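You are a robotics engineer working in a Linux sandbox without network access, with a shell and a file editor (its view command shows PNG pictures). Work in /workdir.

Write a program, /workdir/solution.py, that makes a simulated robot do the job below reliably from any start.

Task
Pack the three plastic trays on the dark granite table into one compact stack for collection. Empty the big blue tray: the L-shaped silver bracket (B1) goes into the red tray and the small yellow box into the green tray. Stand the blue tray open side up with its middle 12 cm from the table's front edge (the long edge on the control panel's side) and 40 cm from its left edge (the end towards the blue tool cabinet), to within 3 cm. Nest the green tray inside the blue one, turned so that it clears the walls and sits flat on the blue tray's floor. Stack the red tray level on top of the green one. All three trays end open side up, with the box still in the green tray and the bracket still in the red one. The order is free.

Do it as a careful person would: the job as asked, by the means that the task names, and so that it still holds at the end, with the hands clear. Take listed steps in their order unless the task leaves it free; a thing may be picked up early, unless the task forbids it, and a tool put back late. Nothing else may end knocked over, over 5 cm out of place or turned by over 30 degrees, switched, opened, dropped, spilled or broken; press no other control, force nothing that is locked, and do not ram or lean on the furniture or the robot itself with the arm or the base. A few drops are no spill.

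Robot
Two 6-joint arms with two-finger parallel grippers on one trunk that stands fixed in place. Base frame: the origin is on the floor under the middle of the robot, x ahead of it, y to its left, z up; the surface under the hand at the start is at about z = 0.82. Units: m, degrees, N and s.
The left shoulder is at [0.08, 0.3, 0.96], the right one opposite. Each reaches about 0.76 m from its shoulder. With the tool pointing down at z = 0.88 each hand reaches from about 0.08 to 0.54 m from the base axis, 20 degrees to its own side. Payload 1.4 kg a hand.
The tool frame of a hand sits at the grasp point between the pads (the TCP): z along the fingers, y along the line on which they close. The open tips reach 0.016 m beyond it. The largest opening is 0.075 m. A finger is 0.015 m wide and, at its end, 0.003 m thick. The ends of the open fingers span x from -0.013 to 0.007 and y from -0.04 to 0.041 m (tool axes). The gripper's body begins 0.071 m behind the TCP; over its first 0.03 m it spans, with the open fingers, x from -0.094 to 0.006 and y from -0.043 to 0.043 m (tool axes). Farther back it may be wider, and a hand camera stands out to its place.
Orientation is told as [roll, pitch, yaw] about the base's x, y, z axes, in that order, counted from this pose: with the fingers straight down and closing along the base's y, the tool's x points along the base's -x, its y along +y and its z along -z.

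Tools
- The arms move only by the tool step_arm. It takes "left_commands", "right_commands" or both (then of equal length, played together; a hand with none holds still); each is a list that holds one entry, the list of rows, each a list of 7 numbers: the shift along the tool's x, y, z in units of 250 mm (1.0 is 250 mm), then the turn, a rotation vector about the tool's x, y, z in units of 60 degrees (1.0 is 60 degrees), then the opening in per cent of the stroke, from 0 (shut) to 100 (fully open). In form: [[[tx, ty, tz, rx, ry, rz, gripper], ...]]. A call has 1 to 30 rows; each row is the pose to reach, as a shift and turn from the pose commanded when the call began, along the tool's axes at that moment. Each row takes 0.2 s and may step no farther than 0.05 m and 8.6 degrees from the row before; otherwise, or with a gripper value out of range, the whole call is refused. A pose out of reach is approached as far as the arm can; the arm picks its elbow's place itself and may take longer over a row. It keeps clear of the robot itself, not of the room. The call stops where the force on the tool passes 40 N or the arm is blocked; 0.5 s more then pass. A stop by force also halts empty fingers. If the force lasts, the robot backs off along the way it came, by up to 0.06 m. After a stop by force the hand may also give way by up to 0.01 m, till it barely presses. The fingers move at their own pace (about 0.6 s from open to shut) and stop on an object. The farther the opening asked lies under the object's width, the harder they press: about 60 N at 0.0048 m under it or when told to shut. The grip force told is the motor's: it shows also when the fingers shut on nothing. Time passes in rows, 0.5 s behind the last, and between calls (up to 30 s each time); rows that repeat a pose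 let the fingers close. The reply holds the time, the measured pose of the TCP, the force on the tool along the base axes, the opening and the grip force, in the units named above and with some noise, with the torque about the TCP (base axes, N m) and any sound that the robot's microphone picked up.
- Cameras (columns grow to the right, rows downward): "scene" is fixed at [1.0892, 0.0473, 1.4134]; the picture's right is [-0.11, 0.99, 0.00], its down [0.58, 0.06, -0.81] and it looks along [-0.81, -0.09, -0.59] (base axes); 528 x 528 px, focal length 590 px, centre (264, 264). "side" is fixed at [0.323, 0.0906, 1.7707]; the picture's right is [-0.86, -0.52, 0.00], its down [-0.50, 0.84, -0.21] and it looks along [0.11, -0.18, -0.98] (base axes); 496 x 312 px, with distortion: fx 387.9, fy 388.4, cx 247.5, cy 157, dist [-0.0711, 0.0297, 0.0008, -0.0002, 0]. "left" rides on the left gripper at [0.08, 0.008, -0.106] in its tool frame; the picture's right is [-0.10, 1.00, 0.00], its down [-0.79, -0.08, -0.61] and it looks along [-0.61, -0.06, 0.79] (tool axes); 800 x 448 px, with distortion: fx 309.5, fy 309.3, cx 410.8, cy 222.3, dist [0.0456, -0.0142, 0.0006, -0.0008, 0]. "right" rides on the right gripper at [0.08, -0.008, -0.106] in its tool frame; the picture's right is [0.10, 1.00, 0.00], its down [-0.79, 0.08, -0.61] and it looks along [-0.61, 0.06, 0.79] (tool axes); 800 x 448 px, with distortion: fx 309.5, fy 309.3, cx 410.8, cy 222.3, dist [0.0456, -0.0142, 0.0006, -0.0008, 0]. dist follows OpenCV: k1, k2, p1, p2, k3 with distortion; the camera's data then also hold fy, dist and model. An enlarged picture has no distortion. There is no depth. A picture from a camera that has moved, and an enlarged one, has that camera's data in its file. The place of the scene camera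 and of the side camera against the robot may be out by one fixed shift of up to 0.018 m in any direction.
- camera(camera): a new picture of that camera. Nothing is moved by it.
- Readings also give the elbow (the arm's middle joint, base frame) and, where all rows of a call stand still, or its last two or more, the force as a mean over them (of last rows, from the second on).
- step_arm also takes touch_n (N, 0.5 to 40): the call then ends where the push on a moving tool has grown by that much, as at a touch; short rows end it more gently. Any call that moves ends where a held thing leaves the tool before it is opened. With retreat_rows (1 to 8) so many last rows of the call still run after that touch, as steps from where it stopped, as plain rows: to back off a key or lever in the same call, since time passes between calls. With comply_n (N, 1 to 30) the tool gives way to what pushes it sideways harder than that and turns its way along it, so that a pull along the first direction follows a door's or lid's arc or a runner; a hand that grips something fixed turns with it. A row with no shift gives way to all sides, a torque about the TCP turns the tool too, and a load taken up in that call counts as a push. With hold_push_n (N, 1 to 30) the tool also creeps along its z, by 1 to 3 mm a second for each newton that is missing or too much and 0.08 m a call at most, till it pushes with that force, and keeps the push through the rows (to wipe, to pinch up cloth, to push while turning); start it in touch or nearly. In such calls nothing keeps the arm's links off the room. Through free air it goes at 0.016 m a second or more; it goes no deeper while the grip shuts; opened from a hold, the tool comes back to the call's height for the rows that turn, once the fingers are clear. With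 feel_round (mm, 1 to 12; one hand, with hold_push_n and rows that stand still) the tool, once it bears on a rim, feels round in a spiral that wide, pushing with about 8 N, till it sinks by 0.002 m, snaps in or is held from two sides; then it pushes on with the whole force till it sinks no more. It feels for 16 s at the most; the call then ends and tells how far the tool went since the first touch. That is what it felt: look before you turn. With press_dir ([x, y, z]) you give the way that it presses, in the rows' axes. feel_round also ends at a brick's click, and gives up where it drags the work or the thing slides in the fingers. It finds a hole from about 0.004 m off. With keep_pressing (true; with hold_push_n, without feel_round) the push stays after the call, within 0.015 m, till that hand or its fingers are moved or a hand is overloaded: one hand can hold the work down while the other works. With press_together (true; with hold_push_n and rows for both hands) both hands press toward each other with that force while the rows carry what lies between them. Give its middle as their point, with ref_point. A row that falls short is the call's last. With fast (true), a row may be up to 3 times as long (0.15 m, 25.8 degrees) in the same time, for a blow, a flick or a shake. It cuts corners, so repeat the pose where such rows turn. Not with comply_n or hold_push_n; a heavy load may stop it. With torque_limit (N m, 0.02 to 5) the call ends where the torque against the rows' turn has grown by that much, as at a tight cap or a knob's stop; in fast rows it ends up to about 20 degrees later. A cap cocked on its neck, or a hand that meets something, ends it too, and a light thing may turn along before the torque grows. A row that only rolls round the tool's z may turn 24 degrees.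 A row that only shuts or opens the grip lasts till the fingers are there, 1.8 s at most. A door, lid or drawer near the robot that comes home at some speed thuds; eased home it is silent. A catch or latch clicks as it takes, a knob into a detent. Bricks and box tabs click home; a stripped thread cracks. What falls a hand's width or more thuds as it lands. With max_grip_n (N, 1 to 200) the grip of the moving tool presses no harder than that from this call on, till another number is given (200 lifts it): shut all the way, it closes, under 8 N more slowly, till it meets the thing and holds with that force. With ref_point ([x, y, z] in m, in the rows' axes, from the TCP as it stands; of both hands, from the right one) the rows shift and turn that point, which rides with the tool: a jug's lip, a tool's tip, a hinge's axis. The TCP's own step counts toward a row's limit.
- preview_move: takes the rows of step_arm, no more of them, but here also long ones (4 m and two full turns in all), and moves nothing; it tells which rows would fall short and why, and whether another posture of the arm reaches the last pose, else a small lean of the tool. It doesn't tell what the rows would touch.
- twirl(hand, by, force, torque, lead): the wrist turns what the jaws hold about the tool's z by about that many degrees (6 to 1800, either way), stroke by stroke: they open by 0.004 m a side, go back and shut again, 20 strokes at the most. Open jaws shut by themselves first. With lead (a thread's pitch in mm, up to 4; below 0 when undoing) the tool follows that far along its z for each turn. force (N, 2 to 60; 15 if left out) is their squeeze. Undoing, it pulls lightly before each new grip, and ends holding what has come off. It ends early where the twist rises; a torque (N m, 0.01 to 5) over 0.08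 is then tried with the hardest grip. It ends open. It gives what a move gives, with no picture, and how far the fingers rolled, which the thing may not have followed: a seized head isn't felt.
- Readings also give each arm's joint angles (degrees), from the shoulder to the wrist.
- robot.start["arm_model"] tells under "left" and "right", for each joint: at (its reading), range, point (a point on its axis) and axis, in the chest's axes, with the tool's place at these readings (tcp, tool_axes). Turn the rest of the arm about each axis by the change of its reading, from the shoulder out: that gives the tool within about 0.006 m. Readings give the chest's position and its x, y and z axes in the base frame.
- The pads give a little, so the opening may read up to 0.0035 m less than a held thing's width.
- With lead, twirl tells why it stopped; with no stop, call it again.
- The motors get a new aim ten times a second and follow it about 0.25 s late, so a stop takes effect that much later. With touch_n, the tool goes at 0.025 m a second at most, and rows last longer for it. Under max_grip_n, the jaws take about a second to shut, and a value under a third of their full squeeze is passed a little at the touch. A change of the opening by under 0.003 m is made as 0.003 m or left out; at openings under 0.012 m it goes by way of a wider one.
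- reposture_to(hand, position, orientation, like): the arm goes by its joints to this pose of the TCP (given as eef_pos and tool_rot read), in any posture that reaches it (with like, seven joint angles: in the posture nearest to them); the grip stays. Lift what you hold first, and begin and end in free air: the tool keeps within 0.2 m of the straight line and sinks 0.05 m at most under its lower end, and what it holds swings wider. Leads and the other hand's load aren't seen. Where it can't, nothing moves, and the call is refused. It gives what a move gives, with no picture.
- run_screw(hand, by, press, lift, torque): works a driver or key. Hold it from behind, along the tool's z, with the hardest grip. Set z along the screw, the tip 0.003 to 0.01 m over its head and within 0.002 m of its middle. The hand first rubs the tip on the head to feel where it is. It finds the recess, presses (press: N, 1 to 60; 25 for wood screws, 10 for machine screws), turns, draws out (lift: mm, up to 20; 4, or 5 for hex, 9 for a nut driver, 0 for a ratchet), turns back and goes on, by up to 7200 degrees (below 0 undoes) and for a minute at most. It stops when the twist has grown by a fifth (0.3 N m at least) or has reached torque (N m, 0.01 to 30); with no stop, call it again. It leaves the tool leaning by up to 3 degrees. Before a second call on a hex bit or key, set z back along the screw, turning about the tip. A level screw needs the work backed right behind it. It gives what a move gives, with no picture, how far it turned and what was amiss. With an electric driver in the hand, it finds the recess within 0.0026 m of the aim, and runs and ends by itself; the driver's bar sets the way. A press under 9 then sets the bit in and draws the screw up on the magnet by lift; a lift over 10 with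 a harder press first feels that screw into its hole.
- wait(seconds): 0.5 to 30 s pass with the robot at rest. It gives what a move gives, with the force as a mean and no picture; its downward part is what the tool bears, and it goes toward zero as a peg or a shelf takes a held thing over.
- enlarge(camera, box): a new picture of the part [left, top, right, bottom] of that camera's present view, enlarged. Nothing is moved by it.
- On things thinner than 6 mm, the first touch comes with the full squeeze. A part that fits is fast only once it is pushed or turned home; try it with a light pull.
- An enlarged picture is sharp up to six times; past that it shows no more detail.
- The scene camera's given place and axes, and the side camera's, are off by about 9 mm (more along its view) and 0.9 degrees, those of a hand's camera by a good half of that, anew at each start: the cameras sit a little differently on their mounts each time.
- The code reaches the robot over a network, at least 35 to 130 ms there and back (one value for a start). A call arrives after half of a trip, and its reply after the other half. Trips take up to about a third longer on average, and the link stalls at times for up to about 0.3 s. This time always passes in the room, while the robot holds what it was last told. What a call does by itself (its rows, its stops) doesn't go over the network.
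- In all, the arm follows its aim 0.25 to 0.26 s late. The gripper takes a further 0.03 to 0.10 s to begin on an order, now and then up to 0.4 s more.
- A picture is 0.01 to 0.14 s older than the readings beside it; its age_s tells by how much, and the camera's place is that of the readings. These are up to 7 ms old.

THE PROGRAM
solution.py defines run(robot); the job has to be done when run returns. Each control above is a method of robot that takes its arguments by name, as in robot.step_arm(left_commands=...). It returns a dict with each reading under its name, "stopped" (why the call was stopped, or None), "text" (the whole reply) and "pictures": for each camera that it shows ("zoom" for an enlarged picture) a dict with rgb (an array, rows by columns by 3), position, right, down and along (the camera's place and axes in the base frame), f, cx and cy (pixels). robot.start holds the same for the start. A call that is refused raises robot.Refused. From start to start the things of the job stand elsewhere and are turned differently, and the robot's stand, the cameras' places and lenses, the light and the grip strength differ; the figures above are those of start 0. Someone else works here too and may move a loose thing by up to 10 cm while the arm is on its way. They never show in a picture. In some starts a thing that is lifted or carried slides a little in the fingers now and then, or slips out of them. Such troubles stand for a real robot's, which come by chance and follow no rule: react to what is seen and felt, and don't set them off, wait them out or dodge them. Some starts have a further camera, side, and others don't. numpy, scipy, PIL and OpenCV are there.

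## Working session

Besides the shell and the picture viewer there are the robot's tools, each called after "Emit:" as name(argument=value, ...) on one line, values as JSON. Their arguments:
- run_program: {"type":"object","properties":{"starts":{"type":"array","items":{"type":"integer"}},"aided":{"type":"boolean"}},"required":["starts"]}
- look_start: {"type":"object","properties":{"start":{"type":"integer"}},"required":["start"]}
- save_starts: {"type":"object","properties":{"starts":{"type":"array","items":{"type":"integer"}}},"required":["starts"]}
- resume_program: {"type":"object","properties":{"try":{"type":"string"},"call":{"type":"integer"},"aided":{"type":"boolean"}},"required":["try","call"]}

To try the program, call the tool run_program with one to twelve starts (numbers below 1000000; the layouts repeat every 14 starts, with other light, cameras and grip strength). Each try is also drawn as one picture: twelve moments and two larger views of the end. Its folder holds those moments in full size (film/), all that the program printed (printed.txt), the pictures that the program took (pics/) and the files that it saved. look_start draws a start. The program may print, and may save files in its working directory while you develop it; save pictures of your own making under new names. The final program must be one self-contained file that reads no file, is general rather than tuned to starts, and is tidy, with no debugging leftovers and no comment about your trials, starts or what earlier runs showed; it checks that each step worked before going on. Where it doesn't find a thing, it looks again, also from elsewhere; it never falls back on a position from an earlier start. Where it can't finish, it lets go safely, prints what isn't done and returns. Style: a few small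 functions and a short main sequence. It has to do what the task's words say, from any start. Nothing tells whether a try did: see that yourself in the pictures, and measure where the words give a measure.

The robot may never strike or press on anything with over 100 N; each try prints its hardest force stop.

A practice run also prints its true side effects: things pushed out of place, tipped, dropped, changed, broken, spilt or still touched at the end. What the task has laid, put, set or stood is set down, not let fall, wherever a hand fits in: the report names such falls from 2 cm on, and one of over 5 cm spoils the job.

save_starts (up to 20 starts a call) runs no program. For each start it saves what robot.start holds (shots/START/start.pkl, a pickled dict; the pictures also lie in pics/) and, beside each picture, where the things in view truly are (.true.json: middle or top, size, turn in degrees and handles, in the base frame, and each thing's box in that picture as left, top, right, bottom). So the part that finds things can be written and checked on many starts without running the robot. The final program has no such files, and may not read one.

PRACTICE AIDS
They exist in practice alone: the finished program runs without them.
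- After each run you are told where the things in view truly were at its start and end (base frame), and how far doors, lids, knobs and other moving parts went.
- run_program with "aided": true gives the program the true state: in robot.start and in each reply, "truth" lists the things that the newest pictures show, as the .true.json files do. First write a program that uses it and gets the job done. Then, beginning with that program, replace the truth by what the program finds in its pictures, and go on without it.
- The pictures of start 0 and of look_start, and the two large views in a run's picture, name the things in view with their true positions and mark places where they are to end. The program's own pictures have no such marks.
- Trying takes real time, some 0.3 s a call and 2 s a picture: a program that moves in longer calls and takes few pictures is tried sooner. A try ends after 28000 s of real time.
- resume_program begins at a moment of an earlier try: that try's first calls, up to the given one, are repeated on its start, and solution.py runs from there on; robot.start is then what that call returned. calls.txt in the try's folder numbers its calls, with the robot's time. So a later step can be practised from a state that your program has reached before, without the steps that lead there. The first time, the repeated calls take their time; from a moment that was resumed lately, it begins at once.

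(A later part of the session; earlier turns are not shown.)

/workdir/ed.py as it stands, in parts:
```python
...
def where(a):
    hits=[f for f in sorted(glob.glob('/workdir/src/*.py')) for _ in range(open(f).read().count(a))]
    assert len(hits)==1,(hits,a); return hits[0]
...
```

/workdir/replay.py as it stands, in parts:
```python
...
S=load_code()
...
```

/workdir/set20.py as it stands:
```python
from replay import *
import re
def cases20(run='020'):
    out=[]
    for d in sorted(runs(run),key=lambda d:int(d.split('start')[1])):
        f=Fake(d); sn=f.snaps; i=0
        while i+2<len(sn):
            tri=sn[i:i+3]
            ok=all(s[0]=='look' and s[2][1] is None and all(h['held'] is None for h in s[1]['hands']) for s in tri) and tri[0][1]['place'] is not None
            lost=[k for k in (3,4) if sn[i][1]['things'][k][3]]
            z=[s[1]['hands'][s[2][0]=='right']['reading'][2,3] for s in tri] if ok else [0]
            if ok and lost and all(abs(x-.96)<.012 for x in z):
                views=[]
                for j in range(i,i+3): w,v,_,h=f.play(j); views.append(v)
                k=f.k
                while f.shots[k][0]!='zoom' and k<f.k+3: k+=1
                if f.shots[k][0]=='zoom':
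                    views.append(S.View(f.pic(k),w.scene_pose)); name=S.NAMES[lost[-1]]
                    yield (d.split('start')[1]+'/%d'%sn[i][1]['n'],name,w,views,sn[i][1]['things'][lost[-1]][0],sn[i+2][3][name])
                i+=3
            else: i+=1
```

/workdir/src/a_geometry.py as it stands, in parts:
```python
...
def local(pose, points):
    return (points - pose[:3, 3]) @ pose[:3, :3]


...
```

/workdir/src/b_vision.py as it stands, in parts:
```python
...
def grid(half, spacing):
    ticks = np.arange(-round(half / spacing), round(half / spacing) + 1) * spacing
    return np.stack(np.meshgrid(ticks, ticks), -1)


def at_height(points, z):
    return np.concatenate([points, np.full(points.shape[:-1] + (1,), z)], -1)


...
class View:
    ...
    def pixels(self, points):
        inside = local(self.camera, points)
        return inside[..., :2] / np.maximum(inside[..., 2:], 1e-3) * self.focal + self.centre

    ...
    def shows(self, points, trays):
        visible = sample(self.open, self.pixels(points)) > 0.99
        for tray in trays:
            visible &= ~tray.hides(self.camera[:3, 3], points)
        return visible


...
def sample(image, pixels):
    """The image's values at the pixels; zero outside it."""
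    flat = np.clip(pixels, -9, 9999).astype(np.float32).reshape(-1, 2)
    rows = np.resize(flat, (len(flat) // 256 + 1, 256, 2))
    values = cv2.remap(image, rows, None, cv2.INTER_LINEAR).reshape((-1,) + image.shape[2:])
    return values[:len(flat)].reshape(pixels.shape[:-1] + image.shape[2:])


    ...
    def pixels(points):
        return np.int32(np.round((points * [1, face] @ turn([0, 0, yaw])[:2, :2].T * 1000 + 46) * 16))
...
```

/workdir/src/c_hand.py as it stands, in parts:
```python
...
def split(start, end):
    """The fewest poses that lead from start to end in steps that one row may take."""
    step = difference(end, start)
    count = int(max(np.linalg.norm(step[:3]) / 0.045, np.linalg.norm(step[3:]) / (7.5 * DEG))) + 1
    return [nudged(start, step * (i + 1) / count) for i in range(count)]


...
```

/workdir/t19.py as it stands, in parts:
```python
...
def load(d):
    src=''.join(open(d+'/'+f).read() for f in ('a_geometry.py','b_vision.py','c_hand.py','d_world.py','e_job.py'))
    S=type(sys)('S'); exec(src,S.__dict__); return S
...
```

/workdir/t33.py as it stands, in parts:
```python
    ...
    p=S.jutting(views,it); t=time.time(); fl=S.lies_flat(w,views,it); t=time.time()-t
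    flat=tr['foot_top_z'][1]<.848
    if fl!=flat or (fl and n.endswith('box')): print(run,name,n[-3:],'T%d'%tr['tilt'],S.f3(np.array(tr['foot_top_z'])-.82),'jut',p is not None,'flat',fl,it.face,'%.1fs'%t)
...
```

Emit:
run_program(starts=[1,5,6,9,11], aided=true)

```text
start 1: the program ran to its end; ended at 534 s after 326 calls; force stops 0; side effects: none; picture: runs/023_start1/film.png
truly, at the start (base frame, m): angle bracket middle [0.579, -0.063, 0.831], turned -90.0 degrees; reject tray middle [0.52, 0.172, 0.837], turned -131.0 degrees; stylus box middle [0.576, -0.153, 0.832], turned 0.0 degrees; pass tray middle [0.449, -0.338, 0.837], turned 16.0 degrees; incoming tray middle [0.546, -0.091, 0.834], turned -90.0 degrees; granite table middle [0.95, -0.48, 0.755], turned -90.0 degrees; speed dial middle [0.64, -0.278, 0.852], turned to 75.0 degrees (shut 0.0, open 150.0); program dial middle [0.64, -0.344, 0.852], turned to 0.0 degrees (shut 0.0, open 150.0); minus y key middle [0.646, -0.428, 0.847], slid to -0.0 (shut 0.0, open 0.003); minus x key middle [0.676, -0.398, 0.847], slid to -0.0 (shut 0.0, open 0.003); dome light switch middle [0.706, -0.305, 0.846], turned to -11.0 degrees (shut -11.0, open 11.0); back light switch middle [0.706, -0.34, 0.846], turned to -11.0 degrees (shut -11.0, open 11.0); ring light switch middle [0.706, -0.27, 0.846], turned to 11.0 degrees (shut -11.0, open 11.0); plus x key middle [0.676, -0.458, 0.847], slid to -0.0 (shut 0.0, open 0.003); down key middle [0.654, -0.504, 0.847], slid to -0.0 (shut 0.0, open 0.003); plus y key middle [0.706, -0.428, 0.847], slid to -0.0 (shut 0.0, open 0.003)
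truly, at the end (base frame, m): angle bracket middle [0.433, -0.054, 0.87], turned -98.0 degrees; reject tray middle [0.464, -0.04, 0.876], turned -179.0 degrees; stylus box middle [0.466, -0.04, 0.836], turned 45.0 degrees; pass tray middle [0.465, -0.04, 0.841], turned 90.0 degrees; incoming tray middle [0.464, -0.043, 0.834], turned -90.0 degrees; granite table middle [0.95, -0.48, 0.755], turned -90.0 degrees; program dial middle [0.64, -0.344, 0.852], turned to 0.0 degrees (shut 0.0, open 150.0); speed dial middle [0.64, -0.278, 0.852], turned to 75.0 degrees (shut 0.0, open 150.0); minus y key middle [0.646, -0.428, 0.847], slid to -0.0 (shut 0.0, open 0.003); minus x key middle [0.676, -0.398, 0.847], slid to -0.0 (shut 0.0, open 0.003); down key middle [0.654, -0.504, 0.847], slid to -0.0 (shut 0.0, open 0.003); plus x key middle [0.676, -0.458, 0.847], slid to -0.0 (shut 0.0, open 0.003); back light switch middle [0.706, -0.34, 0.846], turned to -11.0 degrees (shut -11.0, open 11.0); dome light switch middle [0.706, -0.305, 0.846], turned to -11.0 degrees (shut -11.0, open 11.0); park key middle [0.654, -0.55, 0.847], slid to -0.0 (shut 0.0, open 0.003); plus y key middle [0.706, -0.428, 0.847], slid to -0.0 (shut 0.0, open 0.003)
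truly, parts that move: speed dial turns from 0 (shut) to 150 (open) degrees: 75 at the start, 75 to 75 on the way, 75 at the end; program dial turns from 0 (shut) to 150 (open) degrees: 0 at the start, 0 to 0 on the way, 0 at the end; minus y key slides from 0 (shut) to 3 (open) mm: -0 at the start, -0 to -0 on the way, -0 at the end; minus x key slides from 0 (shut) to 3 (open) mm: -0 at the start, -0 to -0 on the way, -0 at the end; dome light switch turns from -11 (shut) to 11 (open) degrees: -11 at the start, -11 to -11 on the way, -11 at the end; back light switch turns from -11 (shut) to 11 (open) degrees: -11 at the start, -11 to -11 on the way, -11 at the end; ring light switch turns from -11 (shut) to 11 (open) degrees: 11 at the start, 11 to 11 on the way, 11 at the end; plus x key slides from 0 (shut) to 3 (open) mm: -0 at the start, -0 to -0 on the way, -0 at the end
The trays are stacked, with the box in the green one and the bracket in the red one.

start 5: the program ran to its end; ended at 558 s after 314 calls; force stops 0; side effects: none; picture: runs/023_start5/film.png
truly, at the start (base frame, m): angle bracket middle [0.578, 0.076, 0.831], turned -90.0 degrees; reject tray middle [0.463, 0.262, 0.837], turned -129.0 degrees; stylus box middle [0.575, -0.014, 0.832], turned 0.0 degrees; pass tray middle [0.437, -0.248, 0.837], turned -44.0 degrees; incoming tray middle [0.545, 0.048, 0.834], turned -90.0 degrees; granite table middle [0.95, -0.38, 0.755], turned -90.0 degrees; program dial middle [0.64, -0.244, 0.852], turned to 0.0 degrees (shut 0.0, open 150.0); minus y key middle [0.646, -0.328, 0.847], slid to -0.0 (shut 0.0, open 0.003); speed dial middle [0.64, -0.178, 0.852], turned to 75.0 degrees (shut 0.0, open 150.0); down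 key middle [0.654, -0.404, 0.847], slid to -0.0 (shut 0.0, open 0.003); minus x key middle [0.676, -0.298, 0.847], slid to -0.0 (shut 0.0, open 0.003); plus x key middle [0.676, -0.358, 0.847], slid to -0.0 (shut 0.0, open 0.003); park key middle [0.654, -0.45, 0.847], slid to -0.0 (shut 0.0, open 0.003); plus y key middle [0.706, -0.328, 0.847], slid to -0.0 (shut 0.0, open 0.003); back light switch middle [0.706, -0.24, 0.846], turned to -11.0 degrees (shut -11.0, open 11.0); run key middle [0.654, -0.49, 0.847], slid to -0.0 (shut 0.0, open 0.003)
truly, at the end (base frame, m): angle bracket middle [0.481, 0.117, 0.838], turned -29.0 degrees; reject tray middle [0.462, 0.263, 0.837], turned -130.0 degrees; stylus box middle [0.447, 0.005, 0.832], turned -19.0 degrees; pass tray middle [0.437, -0.248, 0.837], turned -44.0 degrees; incoming tray middle [0.465, 0.054, 0.834], turned -89.0 degrees; granite table middle [0.95, -0.38, 0.755], turned -90.0 degrees; minus y key middle [0.646, -0.328, 0.847], slid to -0.0 (shut 0.0, open 0.003); down key middle [0.654, -0.404, 0.847], slid to -0.0 (shut 0.0, open 0.003); park key middle [0.654, -0.45, 0.847], slid to -0.0 (shut 0.0, open 0.003); program dial middle [0.64, -0.244, 0.852], turned to 0.0 degrees (shut 0.0, open 150.0); run key middle [0.654, -0.49, 0.847], slid to -0.0 (shut 0.0, open 0.003); plus x key middle [0.676, -0.358, 0.847], slid to -0.0 (shut 0.0, open 0.003); minus x key middle [0.676, -0.298, 0.847], slid to -0.0 (shut 0.0, open 0.003); speed dial middle [0.64, -0.178, 0.852], turned to 75.0 degrees (shut 0.0, open 150.0); up key middle [0.701, -0.404, 0.847], slid to -0.0 (shut 0.0, open 0.003); zero key middle [0.701, -0.45, 0.847], slid to -0.0 (shut 0.0, open 0.003)
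truly, parts that move: program dial turns from 0 (shut) to 150 (open) degrees: 0 at the start, 0 to 0 on the way, 0 at the end; minus y key slides from 0 (shut) to 3 (open) mm: -0 at the start, -0 to -0 on the way, -0 at the end; speed dial turns from 0 (shut) to 150 (open) degrees: 75 at the start, 75 to 75 on the way, 75 at the end; down key slides from 0 (shut) to 3 (open) mm: -0 at the start, -0 to -0 on the way, -0 at the end; minus x key slides from 0 (shut) to 3 (open) mm: -0 at the start, -0 to -0 on the way, -0 at the end; plus x key slides from 0 (shut) to 3 (open) mm: -0 at the start, -0 to -0 on the way, -0 at the end; park key slides from 0 (shut) to 3 (open) mm: -0 at the start, -0 to -0 on the way, -0 at the end; plus y key slides from 0 (shut) to 3 (open) mm: -0 at the start, -0 to -0 on the way, -0 at the end
The blue tray slipped out of the fingers.
Stopped: the bracket was not found. Not in place: bracket, yellow box, green tray, red tray.

start 6: the program ran to its end; ended at 362 s after 185 calls; force stops 0; side effects: none; picture: runs/023_start6/film.png
truly, at the start (base frame, m): angle bracket middle [0.632, -0.025, 0.831], turned -90.0 degrees; reject tray middle [0.499, 0.166, 0.837], turned 124.0 degrees; stylus box middle [0.629, -0.115, 0.832], turned 0.0 degrees; pass tray middle [0.518, -0.331, 0.837], turned 20.0 degrees; incoming tray middle [0.599, -0.053, 0.834], turned -90.0 degrees; granite table middle [0.95, -0.48, 0.755], turned -90.0 degrees; speed dial middle [0.64, -0.278, 0.852], turned to 75.0 degrees (shut 0.0, open 150.0); program dial middle [0.64, -0.344, 0.852], turned to 0.0 degrees (shut 0.0, open 150.0); minus y key middle [0.646, -0.428, 0.847], slid to -0.0 (shut 0.0, open 0.003); minus x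 key middle [0.676, -0.398, 0.847], slid to -0.0 (shut 0.0, open 0.003); dome light switch middle [0.706, -0.305, 0.846], turned to -11.0 degrees (shut -11.0, open 11.0); back light switch middle [0.706, -0.34, 0.846], turned to -11.0 degrees (shut -11.0, open 11.0); ring light switch middle [0.706, -0.27, 0.846], turned to 11.0 degrees (shut -11.0, open 11.0); plus x key middle [0.676, -0.458, 0.847], slid to -0.0 (shut 0.0, open 0.003); down key middle [0.654, -0.504, 0.847], slid to -0.0 (shut 0.0, open 0.003); plus y key middle [0.706, -0.428, 0.847], slid to -0.0 (shut 0.0, open 0.003)
truly, at the end (base frame, m): angle bracket middle [0.482, 0.072, 0.835], turned 157.0 degrees; reject tray middle [0.495, 0.171, 0.837], turned 120.0 degrees; stylus box middle [0.504, -0.336, 0.832], turned 60.0 degrees; pass tray middle [0.518, -0.331, 0.837], turned 20.0 degrees; incoming tray middle [0.461, -0.048, 0.834], turned -90.0 degrees; granite table middle [0.95, -0.48, 0.755], turned -90.0 degrees; program dial middle [0.64, -0.344, 0.852], turned to 0.0 degrees (shut 0.0, open 150.0); minus y key middle [0.646, -0.428, 0.847], slid to -0.0 (shut 0.0, open 0.003); speed dial middle [0.64, -0.278, 0.852], turned to 75.0 degrees (shut 0.0, open 150.0); minus x key middle [0.676, -0.398, 0.847], slid to -0.0 (shut 0.0, open 0.003); down key middle [0.654, -0.504, 0.847], slid to -0.0 (shut 0.0, open 0.003); plus x key middle [0.676, -0.458, 0.847], slid to -0.0 (shut 0.0, open 0.003); park key middle [0.654, -0.55, 0.847], slid to -0.0 (shut 0.0, open 0.003); back light switch middle [0.706, -0.34, 0.846], turned to -11.0 degrees (shut -11.0, open 11.0); plus y key middle [0.706, -0.428, 0.847], slid to -0.0 (shut 0.0, open 0.003); dome light switch middle [0.706, -0.305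, 0.846], turned to -11.0 degrees (shut -11.0, open 11.0)
truly, parts that move: speed dial turns from 0 (shut) to 150 (open) degrees: 75 at the start, 75 to 75 on the way, 75 at the end; program dial turns from 0 (shut) to 150 (open) degrees: 0 at the start, 0 to 0 on the way, 0 at the end; minus y key slides from 0 (shut) to 3 (open) mm: -0 at the start, -0 to -0 on the way, -0 at the end; minus x key slides from 0 (shut) to 3 (open) mm: -0 at the start, -0 to -0 on the way, -0 at the end; dome light switch turns from -11 (shut) to 11 (open) degrees: -11 at the start, -11 to -11 on the way, -11 at the end; back light switch turns from -11 (shut) to 11 (open) degrees: -11 at the start, -11 to -11 on the way, -11 at the end; ring light switch turns from -11 (shut) to 11 (open) degrees: 11 at the start, 11 to 11 on the way, 11 at the end; plus x key slides from 0 (shut) to 3 (open) mm: -0 at the start, -0 to -0 on the way, -0 at the end
Stopped: the bracket was not found. Not in place: bracket, green tray, red tray.

start 9: the program ran to its end; ended at 497 s after 302 calls; force stops 0; side effects: none; picture: runs/023_start9/film.png
truly, at the start (base frame, m): angle bracket middle [0.604, 0.083, 0.831], turned -90.0 degrees; reject tray middle [0.518, 0.272, 0.837], turned -157.0 degrees; stylus box middle [0.601, -0.007, 0.832], turned 0.0 degrees; pass tray middle [0.46, -0.193, 0.837], turned 14.0 degrees; incoming tray middle [0.571, 0.055, 0.834], turned -90.0 degrees; granite table middle [0.95, -0.43, 0.755], turned -90.0 degrees; program dial middle [0.64, -0.294, 0.852], turned to 0.0 degrees (shut 0.0, open 150.0); speed dial middle [0.64, -0.228, 0.852], turned to 75.0 degrees (shut 0.0, open 150.0); minus y key middle [0.646, -0.378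, 0.847], slid to -0.0 (shut 0.0, open 0.003); minus x key middle [0.676, -0.348, 0.847], slid to -0.0 (shut 0.0, open 0.003); plus x key middle [0.676, -0.408, 0.847], slid to -0.0 (shut 0.0, open 0.003); down key middle [0.654, -0.454, 0.847], slid to -0.0 (shut 0.0, open 0.003); back light switch middle [0.706, -0.29, 0.846], turned to -11.0 degrees (shut -11.0, open 11.0); dome light switch middle [0.706, -0.255, 0.846], turned to -11.0 degrees (shut -11.0, open 11.0); plus y key middle [0.706, -0.378, 0.847], slid to -0.0 (shut 0.0, open 0.003); ring light switch middle [0.706, -0.22, 0.846], turned to 11.0 degrees (shut -11.0, open 11.0)
truly, at the end (base frame, m): angle bracket middle [0.451, -0.01, 0.893], turned -116.0 degrees; reject tray middle [0.464, 0.004, 0.876], turned -180.0 degrees; stylus box middle [0.459, 0.005, 0.836], turned 90.0 degrees; pass tray middle [0.461, 0.003, 0.841], turned 90.0 degrees; incoming tray middle [0.462, 0.002, 0.834], turned -90.0 degrees; granite table middle [0.95, -0.43, 0.755], turned -90.0 degrees; program dial middle [0.64, -0.294, 0.852], turned to 0.0 degrees (shut 0.0, open 150.0); minus y key middle [0.646, -0.378, 0.847], slid to -0.0 (shut 0.0, open 0.003); speed dial middle [0.64, -0.228, 0.852], turned to 75.0 degrees (shut 0.0, open 150.0); down key middle [0.654, -0.454, 0.847], slid to -0.0 (shut 0.0, open 0.003); minus x key middle [0.676, -0.348, 0.847], slid to -0.0 (shut 0.0, open 0.003); plus x key middle [0.676, -0.408, 0.847], slid to -0.0 (shut 0.0, open 0.003); park key middle [0.654, -0.5, 0.847], slid to -0.0 (shut 0.0, open 0.003); run key middle [0.654, -0.54, 0.847], slid to -0.0 (shut 0.0, open 0.003); plus y key middle [0.706, -0.378, 0.847], slid to -0.0 (shut 0.0, open 0.003); back light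 switch middle [0.706, -0.29, 0.846], turned to -11.0 degrees (shut -11.0, open 11.0)
truly, parts that move: program dial turns from 0 (shut) to 150 (open) degrees: 0 at the start, 0 to 0 on the way, 0 at the end; speed dial turns from 0 (shut) to 150 (open) degrees: 75 at the start, 75 to 75 on the way, 75 at the end; minus y key slides from 0 (shut) to 3 (open) mm: -0 at the start, -0 to -0 on the way, -0 at the end; minus x key slides from 0 (shut) to 3 (open) mm: -0 at the start, -0 to -0 on the way, -0 at the end; plus x key slides from 0 (shut) to 3 (open) mm: -0 at the start, -0 to -0 on the way, -0 at the end; down key slides from 0 (shut) to 3 (open) mm: -0 at the start, -0 to -0 on the way, -0 at the end; back light switch turns from -11 (shut) to 11 (open) degrees: -11 at the start, -11 to -11 on the way, -11 at the end; dome light switch turns from -11 (shut) to 11 (open) degrees: -11 at the start, -11 to -11 on the way, -11 at the end
The red tray slipped out of the fingers.
The trays are stacked, with the box in the green one and the bracket in the red one.

start 11: the program ran to its end; ended at 256 s after 142 calls; force stops 0; side effects: none; picture: runs/023_start11/film.png
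truly, at the start (base frame, m): angle bracket middle [0.61, -0.004, 0.831], turned -90.0 degrees; reject tray middle [0.556, 0.221, 0.837], turned 133.0 degrees; stylus box middle [0.607, -0.094, 0.832], turned 0.0 degrees; pass tray middle [0.478, -0.22, 0.837], turned -147.0 degrees; incoming tray middle [0.577, -0.032, 0.834], turned -90.0 degrees; granite table middle [0.95, -0.43, 0.755], turned -90.0 degrees; program dial middle [0.64, -0.294, 0.852], turned to 0.0 degrees (shut 0.0, open 150.0); speed dial middle [0.64, -0.228, 0.852], turned to 75.0 degrees (shut 0.0, open 150.0); minus y key middle [0.646, -0.378, 0.847], slid to -0.0 (shut 0.0, open 0.003); minus x key middle [0.676, -0.348, 0.847], slid to -0.0 (shut 0.0, open 0.003); plus x key middle [0.676, -0.408, 0.847], slid to -0.0 (shut 0.0, open 0.003); down key middle [0.654, -0.454, 0.847], slid to -0.0 (shut 0.0, open 0.003); back light switch middle [0.706, -0.29, 0.846], turned to -11.0 degrees (shut -11.0, open 11.0); dome light switch middle [0.706, -0.255, 0.846], turned to -11.0 degrees (shut -11.0, open 11.0); plus y key middle [0.706, -0.378, 0.847], slid to -0.0 (shut 0.0, open 0.003); ring light switch middle [0.706, -0.22, 0.846], turned to 11.0 degrees (shut -11.0, open 11.0)
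truly, at the end (base frame, m): angle bracket middle [0.48, 0.114, 0.841], turned -24.0 degrees; reject tray middle [0.556, 0.222, 0.837], turned 133.0 degrees; stylus box middle [0.489, -0.13, 0.828], turned 9.0 degrees; pass tray middle [0.478, -0.22, 0.837], turned -147.0 degrees; incoming tray middle [0.463, 0.004, 0.834], turned -90.0 degrees; granite table middle [0.95, -0.43, 0.755], turned -90.0 degrees; minus y key middle [0.646, -0.378, 0.847], slid to -0.0 (shut 0.0, open 0.003); program dial middle [0.64, -0.294, 0.852], turned to 0.0 degrees (shut 0.0, open 150.0); down key middle [0.654, -0.454, 0.847], slid to -0.0 (shut 0.0, open 0.003); speed dial middle [0.64, -0.228, 0.852], turned to 75.0 degrees (shut 0.0, open 150.0); minus x key middle [0.676, -0.348, 0.847], slid to -0.0 (shut 0.0, open 0.003); plus x key middle [0.676, -0.408, 0.847], slid to -0.0 (shut 0.0, open 0.003); park key middle [0.654, -0.5, 0.847], slid to -0.0 (shut 0.0, open 0.003); run key middle [0.654, -0.54, 0.847], slid to -0.0 (shut 0.0, open 0.003); plus y key middle [0.706, -0.378, 0.847], slid to -0.0 (shut 0.0, open 0.003); up key middle [0.701, -0.454, 0.847], slid to -0.0 (shut 0.0, open 0.003)
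truly, parts that move: program dial turns from 0 (shut) to 150 (open) degrees: 0 at the start, 0 to 0 on the way, 0 at the end; speed dial turns from 0 (shut) to 150 (open) degrees: 75 at the start, 75 to 75 on the way, 75 at the end; minus y key slides from 0 (shut) to 3 (open) mm: -0 at the start, -0 to -0 on the way, -0 at the end; minus x key slides from 0 (shut) to 3 (open) mm: -0 at the start, -0 to -0 on the way, -0 at the end; plus x key slides from 0 (shut) to 3 (open) mm: -0 at the start, -0 to -0 on the way, -0 at the end; down key slides from 0 (shut) to 3 (open) mm: -0 at the start, -0 to -0 on the way, -0 at the end; back light switch turns from -11 (shut) to 11 (open) degrees: -11 at the start, -11 to -11 on the way, -11 at the end; dome light switch turns from -11 (shut) to 11 (open) degrees: -11 at the start, -11 to -11 on the way, -11 at the end
Stopped: the bracket was not found. Not in place: bracket, yellow box, green tray, red tray.
```

```bash
cd /workdir && for s in 1 5 6 9 11; do echo == $s; grep -a '^INJECT\|^PLAN.*none' runs/023_start$s/dev.txt | cut -c8-70 | tr '\n' ';'; echo; done
```

```text
== 1
drop ket T22 z(4,45) blu+29;pinch@64 ket T22 z(4,45) blu+29 gap 0;end ket T0 z(4,19) blu+30;drop box T0 z(4,20) blu+31;end box T0 z(4,20) blu+31;drop ket T24 z(4,47) blu+26;pinch@130 ket T24 z(4,47) blu+26 gap 0;end ket T0 z(4,19) blu+18;drop ket T0 z(4,19) blu+29;end ket T0 z(4,19) blu+29;drop box T180 z(0,16) blu-42;end box T180 z(0,16) blu-42;drop ket T0 z(28,43) blu+0;pinch@219 ket T0 z(28,43) blu+0 gap 15;end ket T180 z(4,19) red+30;
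== 5
drop ket T9 z(28,52) red-21;pinch@67 ket T9 z(28,52) red-21 gap 17;end ket T0 z(4,19) red+44;drop box T90 z(0,60) gre-16;pinch@118 box T90 z(0,60) gre-16 gap 15;end box T90 z(4,26) gre+40;drop ket T180 z(4,19) blu+62;end ket T180 z(4,19) blu+62;drop ket T165 z(27,58) red-10;pinch@188 ket T165 z(27,58) red-11 gap 17;end ket T180 z(4,19) red+38;drop box T180 z(4,20) blu+44;end box T180 z(4,20) blu+44;drop ket T147 z(-8,44) blu+35;pinch@268 ket T147 z(-8,44) blu+35 gap 0;end ket T147 z(-8,44) blu+35;
== 6
drop ket T67 z(0,61) red-4;pinch@62 ket T67 z(0,61) red-5 gap 14;end ket T0 z(4,19) red+38;drop box T61 z(0,60) gre-14;pinch@106 box T61 z(0,60) gre-14 gap 15;end box T180 z(4,20) gre+46;drop ket T137 z(-15,45) red-15;end ket T137 z(-15,45) red-15;
== 9
drop ket T90 z(0,60) red-20;pinch@62 ket T90 z(0,60) red-20 gap 15;pinch@81 ket T90 z(4,64) red+43 gap 15;pinch@101 ket T90 z(4,64) red+47 gap 15;pinch@121 ket T90 z(4,64) red+44 gap 15;end ket T90 z(4,64) red+44;drop box T180 z(4,20) blu+46;end box T180 z(4,20) blu+46;drop box T0 z(0,16) gre-19;end box T0 z(0,16) gre-19;llow box none;
== 11
drop ket T0 z(4,19) blu+43;end ket T0 z(4,19) blu+43;drop box T180 z(0,16) gre-17;end box T180 z(0,16) gre-17;drop ket T140 z(0,41) blu-15;end ket T140 z(0,41) blu-15;
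```

```bash
cd /workdir && export OMP_NUM_THREADS=1 && cat > t34.py <<'E'
from set20 import *
import sys
rows=[]
seen=set()
for name,n,w,views,pose,tr in cases20('023'):
    key=(name.split('/')[0],round(tr['tilt']/4))
    if 'bracket' not in n or tr['foot_top_z'][1]<.848 or key in seen or not (10<tr['tilt']<50 or 130<tr['tilt']<160): continue
    seen.add(key); row=[]
    for v in views:
        c=v.pixels(np.array(tr['centre'])); s=v.focal[0]*.06/S.local(v.camera,np.array(tr['centre']))[2]
        M=np.array([[100/s,0,100-c[0]*100/s],[0,100/s,100-c[1]*100/s]])
        row.append(cv2.warpAffine(np.clip(v.image,0,255).astype(np.uint8),M,(200,200)))
    r=np.hstack(row); cv2.putText(r,name+' T%d'%tr['tilt'],(2,14),0,.5,(255,255,0)); rows.append(r)
cv2.imwrite('m.png',np.vstack(rows)[:,:,::-1])
E
python3 t34.py
```

```text
(no output)
```

View /workdir/m.png

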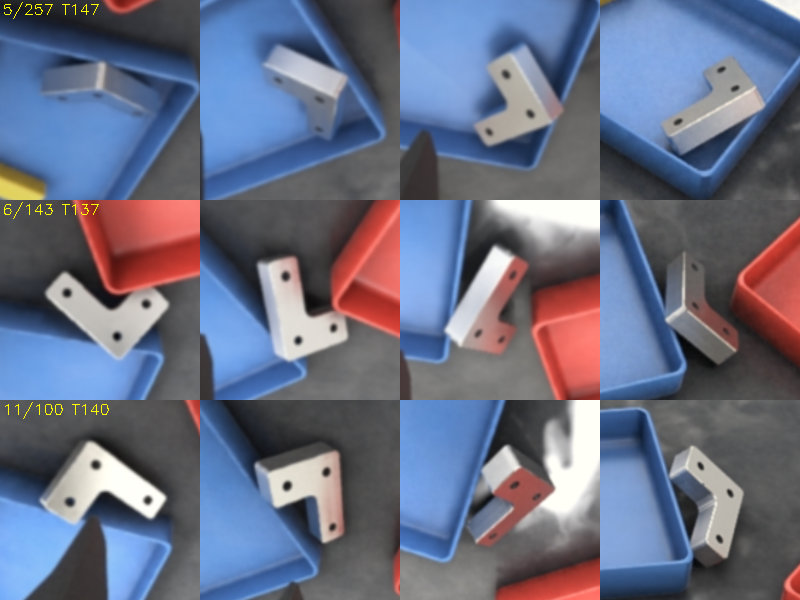

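```bash
cd /workdir && export OMP_NUM_THREADS=1 && cat > t35.py <<'E'
from set20 import *
import sys
out=[];seen=set()
for run in ('020','021','023'):
  for name,n,w,views,pose,tr in cases20(run):
    key=(run,name.split('/')[0],n,round(tr['tilt']/4),tuple(np.round(np.array(tr['centre'])*100)))
    if tr['foot_top_z'][1]<.848 or key in seen: continue
    seen.add(key)
    it=w.bracket if 'bracket' in n else w.box
    plane=pose[:2,3]+S.grid(.08,.002).reshape(-1,2)
    P=np.vstack([S.at_height(plane,.82+z) for z in np.arange(.014,.062,.002)])
    V=np.array([v.shows(P,[])*np.where(S.sample(v.colours[it.colour],v.pixels(P))>1,1,-1) for v in views],np.int8)
    k=(V>0).sum(0)>=2
    out.append((run+'_'+name,n,tr,P[k].astype(np.float32),V[:,k]))
pickle.dump(out,open('hull.pkl','wb'))
E
python3 t35.py && cat > t36.py <<'E'
import pickle,numpy as np
for name,n,tr,P,V in pickle.load(open('hull.pkl','rb')):
    s='%s %s T%d top%.0f'%(name,n[-3:],tr['tilt'],1000*(tr['foot_top_z'][1]-.82))
    for pen,th in ((2,3),(1,2)):
        votes=np.where(V<0,-pen,V).sum(0)
        for lo in (.0219,.0379):
            p=P[(votes>=th)&(P[:,2]>.82+lo)]
            if len(p)>5:
                m=p[np.argmin(np.linalg.norm(p-np.median(p,0),axis=1))]; p=p[np.linalg.norm(p-m,axis=1)<.04]
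                s+=' | %d d%.0f'%(len(p),1000*np.linalg.norm(p.mean(0)[:2]-tr['centre'][:2]))
            else: s+=' | -'
    print(s)
E
python3 t36.py
```

```text
020_0/147 ket T90 top46 | 389 d15 | 303 d20 | 1385 d11 | 570 d20
020_1/76 ket T24 top48 | 2446 d15 | 566 d19 | 4638 d15 | 1659 d21
020_2/83 box T0 top51 | 3785 d2 | 2276 d2 | 6170 d1 | 3701 d2
020_2/181 ket T90 top50 | 897 d9 | 514 d19 | 1837 d7 | 813 d18
020_2/196 ket T90 top50 | 1028 d10 | 590 d16 | 1320 d12 | 790 d18
020_3/53 ket T39 top49 | 614 d16 | 282 d19 | 2577 d11 | 1032 d14
020_3/67 ket T39 top49 | 1634 d12 | 480 d16 | 4072 d15 | 1806 d19
020_3/81 ket T40 top50 | 1483 d15 | 353 d16 | 5305 d23 | 2649 d31
020_4/53 ket T0 top50 | 2119 d9 | 2000 d9 | 6516 d7 | 4434 d10
020_4/69 ket T46 top58 | 224 d21 | 222 d22 | 687 d14 | 486 d20
020_4/107 box T0 top51 | 4231 d1 | 2639 d1 | 6667 d3 | 4038 d1
020_4/146 ket T90 top50 | 404 d11 | 278 d20 | 1097 d7 | 631 d18
020_4/154 ket T90 top50 | 363 d15 | 315 d18 | 652 d21 | 490 d20
020_5/99 ket T90 top46 | 1214 d3 | 1120 d3 | 2966 d3 | 2022 d5
020_5/113 ket T90 top46 | 1907 d2 | 1390 d3 | 2866 d2 | 1887 d4
020_5/127 ket T90 top46 | 1125 d3 | 1071 d3 | 2681 d1 | 1892 d5
020_5/142 ket T68 top49 | 1743 d11 | 1274 d12 | 3312 d12 | 2203 d13
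020_6/51 ket T90 top46 | 562 d10 | 382 d15 | 1444 d6 | 568 d16
020_7/60 ket T90 top46 | 546 d8 | 345 d16 | 1562 d10 | 763 d17
020_8/49 ket T48 top55 | 990 d20 | 808 d21 | 2514 d19 | 1534 d21
020_8/79 ket T90 top46 | 871 d14 | 481 d23 | 3348 d22 | 1615 d26
020_9/49 ket T90 top60 | 282 d12 | 250 d15 | 1091 d3 | 555 d12
021_0/50 ket T90 top60 | 325 d8 | 268 d11 | 1092 d1 | 564 d8
021_0/123 ket T139 top51 | 214 d19 | 156 d22 | 1217 d14 | 559 d19
021_0/166 ket T90 top60 | 320 d6 | 234 d12 | 1057 d1 | 560 d8
021_0/185 ket T90 top50 | 504 d7 | 302 d19 | 1293 d4 | 581 d18
021_0/206 ket T90 top50 | 747 d6 | 358 d18 | 1659 d5 | 747 d16
021_3/151 ket T90 top46 | 692 d12 | 413 d20 | 1668 d11 | 816 d19
021_3/194 ket T38 top43 | 1817 d6 | 345 d3 | 4150 d3 | 1522 d6
021_3/263 ket T0 top50 | 3039 d7 | 2625 d6 | 6461 d9 | 4288 d6
021_4/49 ket T0 top43 | 2374 d10 | 1444 d9 | 6150 d8 | 3184 d12
021_4/127 ket T53 top72 | 1316 d4 | 595 d3 | 3282 d3 | 1304 d4
021_4/160 ket T43 top46 | 240 d17 | 52 d21 | 891 d21 | 135 d22
021_5/49 ket T90 top50 | 82 d10 | 70 d10 | 1111 d2 | 443 d5
021_5/111 ket T90 top50 | 111 d12 | 92 d12 | 761 d8 | 278 d11
021_6/49 ket T24 top48 | 2800 d12 | 683 d17 | 5032 d13 | 2042 d18
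021_6/72 ket T35 top50 | 203 d22 | 142 d23 | 1826 d5 | 544 d15
021_6/136 ket T43 top56 | 249 d20 | 223 d22 | 1449 d12 | 860 d16
021_6/179 ket T90 top50 | 752 d6 | 461 d15 | 1792 d4 | 777 d14
021_6/229 ket T90 top50 | 141 d7 | 98 d7 | 807 d10 | 376 d11
021_8/206 ket T49 top45 | 315 d22 | 74 d19 | 1834 d15 | 756 d16
021_8/226 ket T90 top64 | 163 d15 | 156 d16 | 930 d4 | 496 d10
021_8/298 ket T124 top58 | 341 d17 | 260 d24 | 1132 d12 | 658 d22
021_8/316 ket T63 top64 | 274 d18 | 272 d18 | 1091 d15 | 669 d18
021_9/49 ket T39 top50 | 341 d20 | 162 d24 | 1514 d16 | 644 d19
021_9/112 ket T90 top50 | 249 d9 | 138 d10 | 2008 d3 | 653 d4
021_9/151 ket T46 top46 | 615 d12 | 46 d17 | 3314 d7 | 921 d7
021_9/248 ket T56 top50 | 540 d16 | 80 d19 | 1680 d12 | 250 d13
023_5/55 ket T9 top52 | 2512 d10 | 2202 d11 | 5061 d9 | 3379 d12
023_5/106 box T90 top60 | 2320 d2 | 1353 d2 | 3616 d4 | 1955 d2
023_5/177 ket T165 top58 | 2797 d9 | 2203 d11 | 6842 d9 | 4174 d10
023_5/257 ket T147 top44 | 435 d25 | 123 d105 | 1070 d24 | 146 d104
023_6/51 ket T67 top61 | 748 d7 | 745 d7 | 2535 d1 | 2017 d4
023_6/95 box T61 top60 | 2257 d6 | 1129 d10 | 3491 d6 | 1752 d9
023_6/143 ket T137 top45 | 456 d20 | 30 d23 | 1465 d18 | 254 d15
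023_9/51 ket T90 top60 | 514 d5 | 252 d16 | 1156 d4 | 548 d15
023_9/70 ket T90 top64 | 387 d5 | 81 d17 | 981 d4 | 298 d14
023_9/110 ket T90 top64 | 446 d5 | 121 d16 | 911 d4 | 269 d14
023_11/100 ket T140 top41 | 168 d14 | - | 2147 d18 | 595 d28
```

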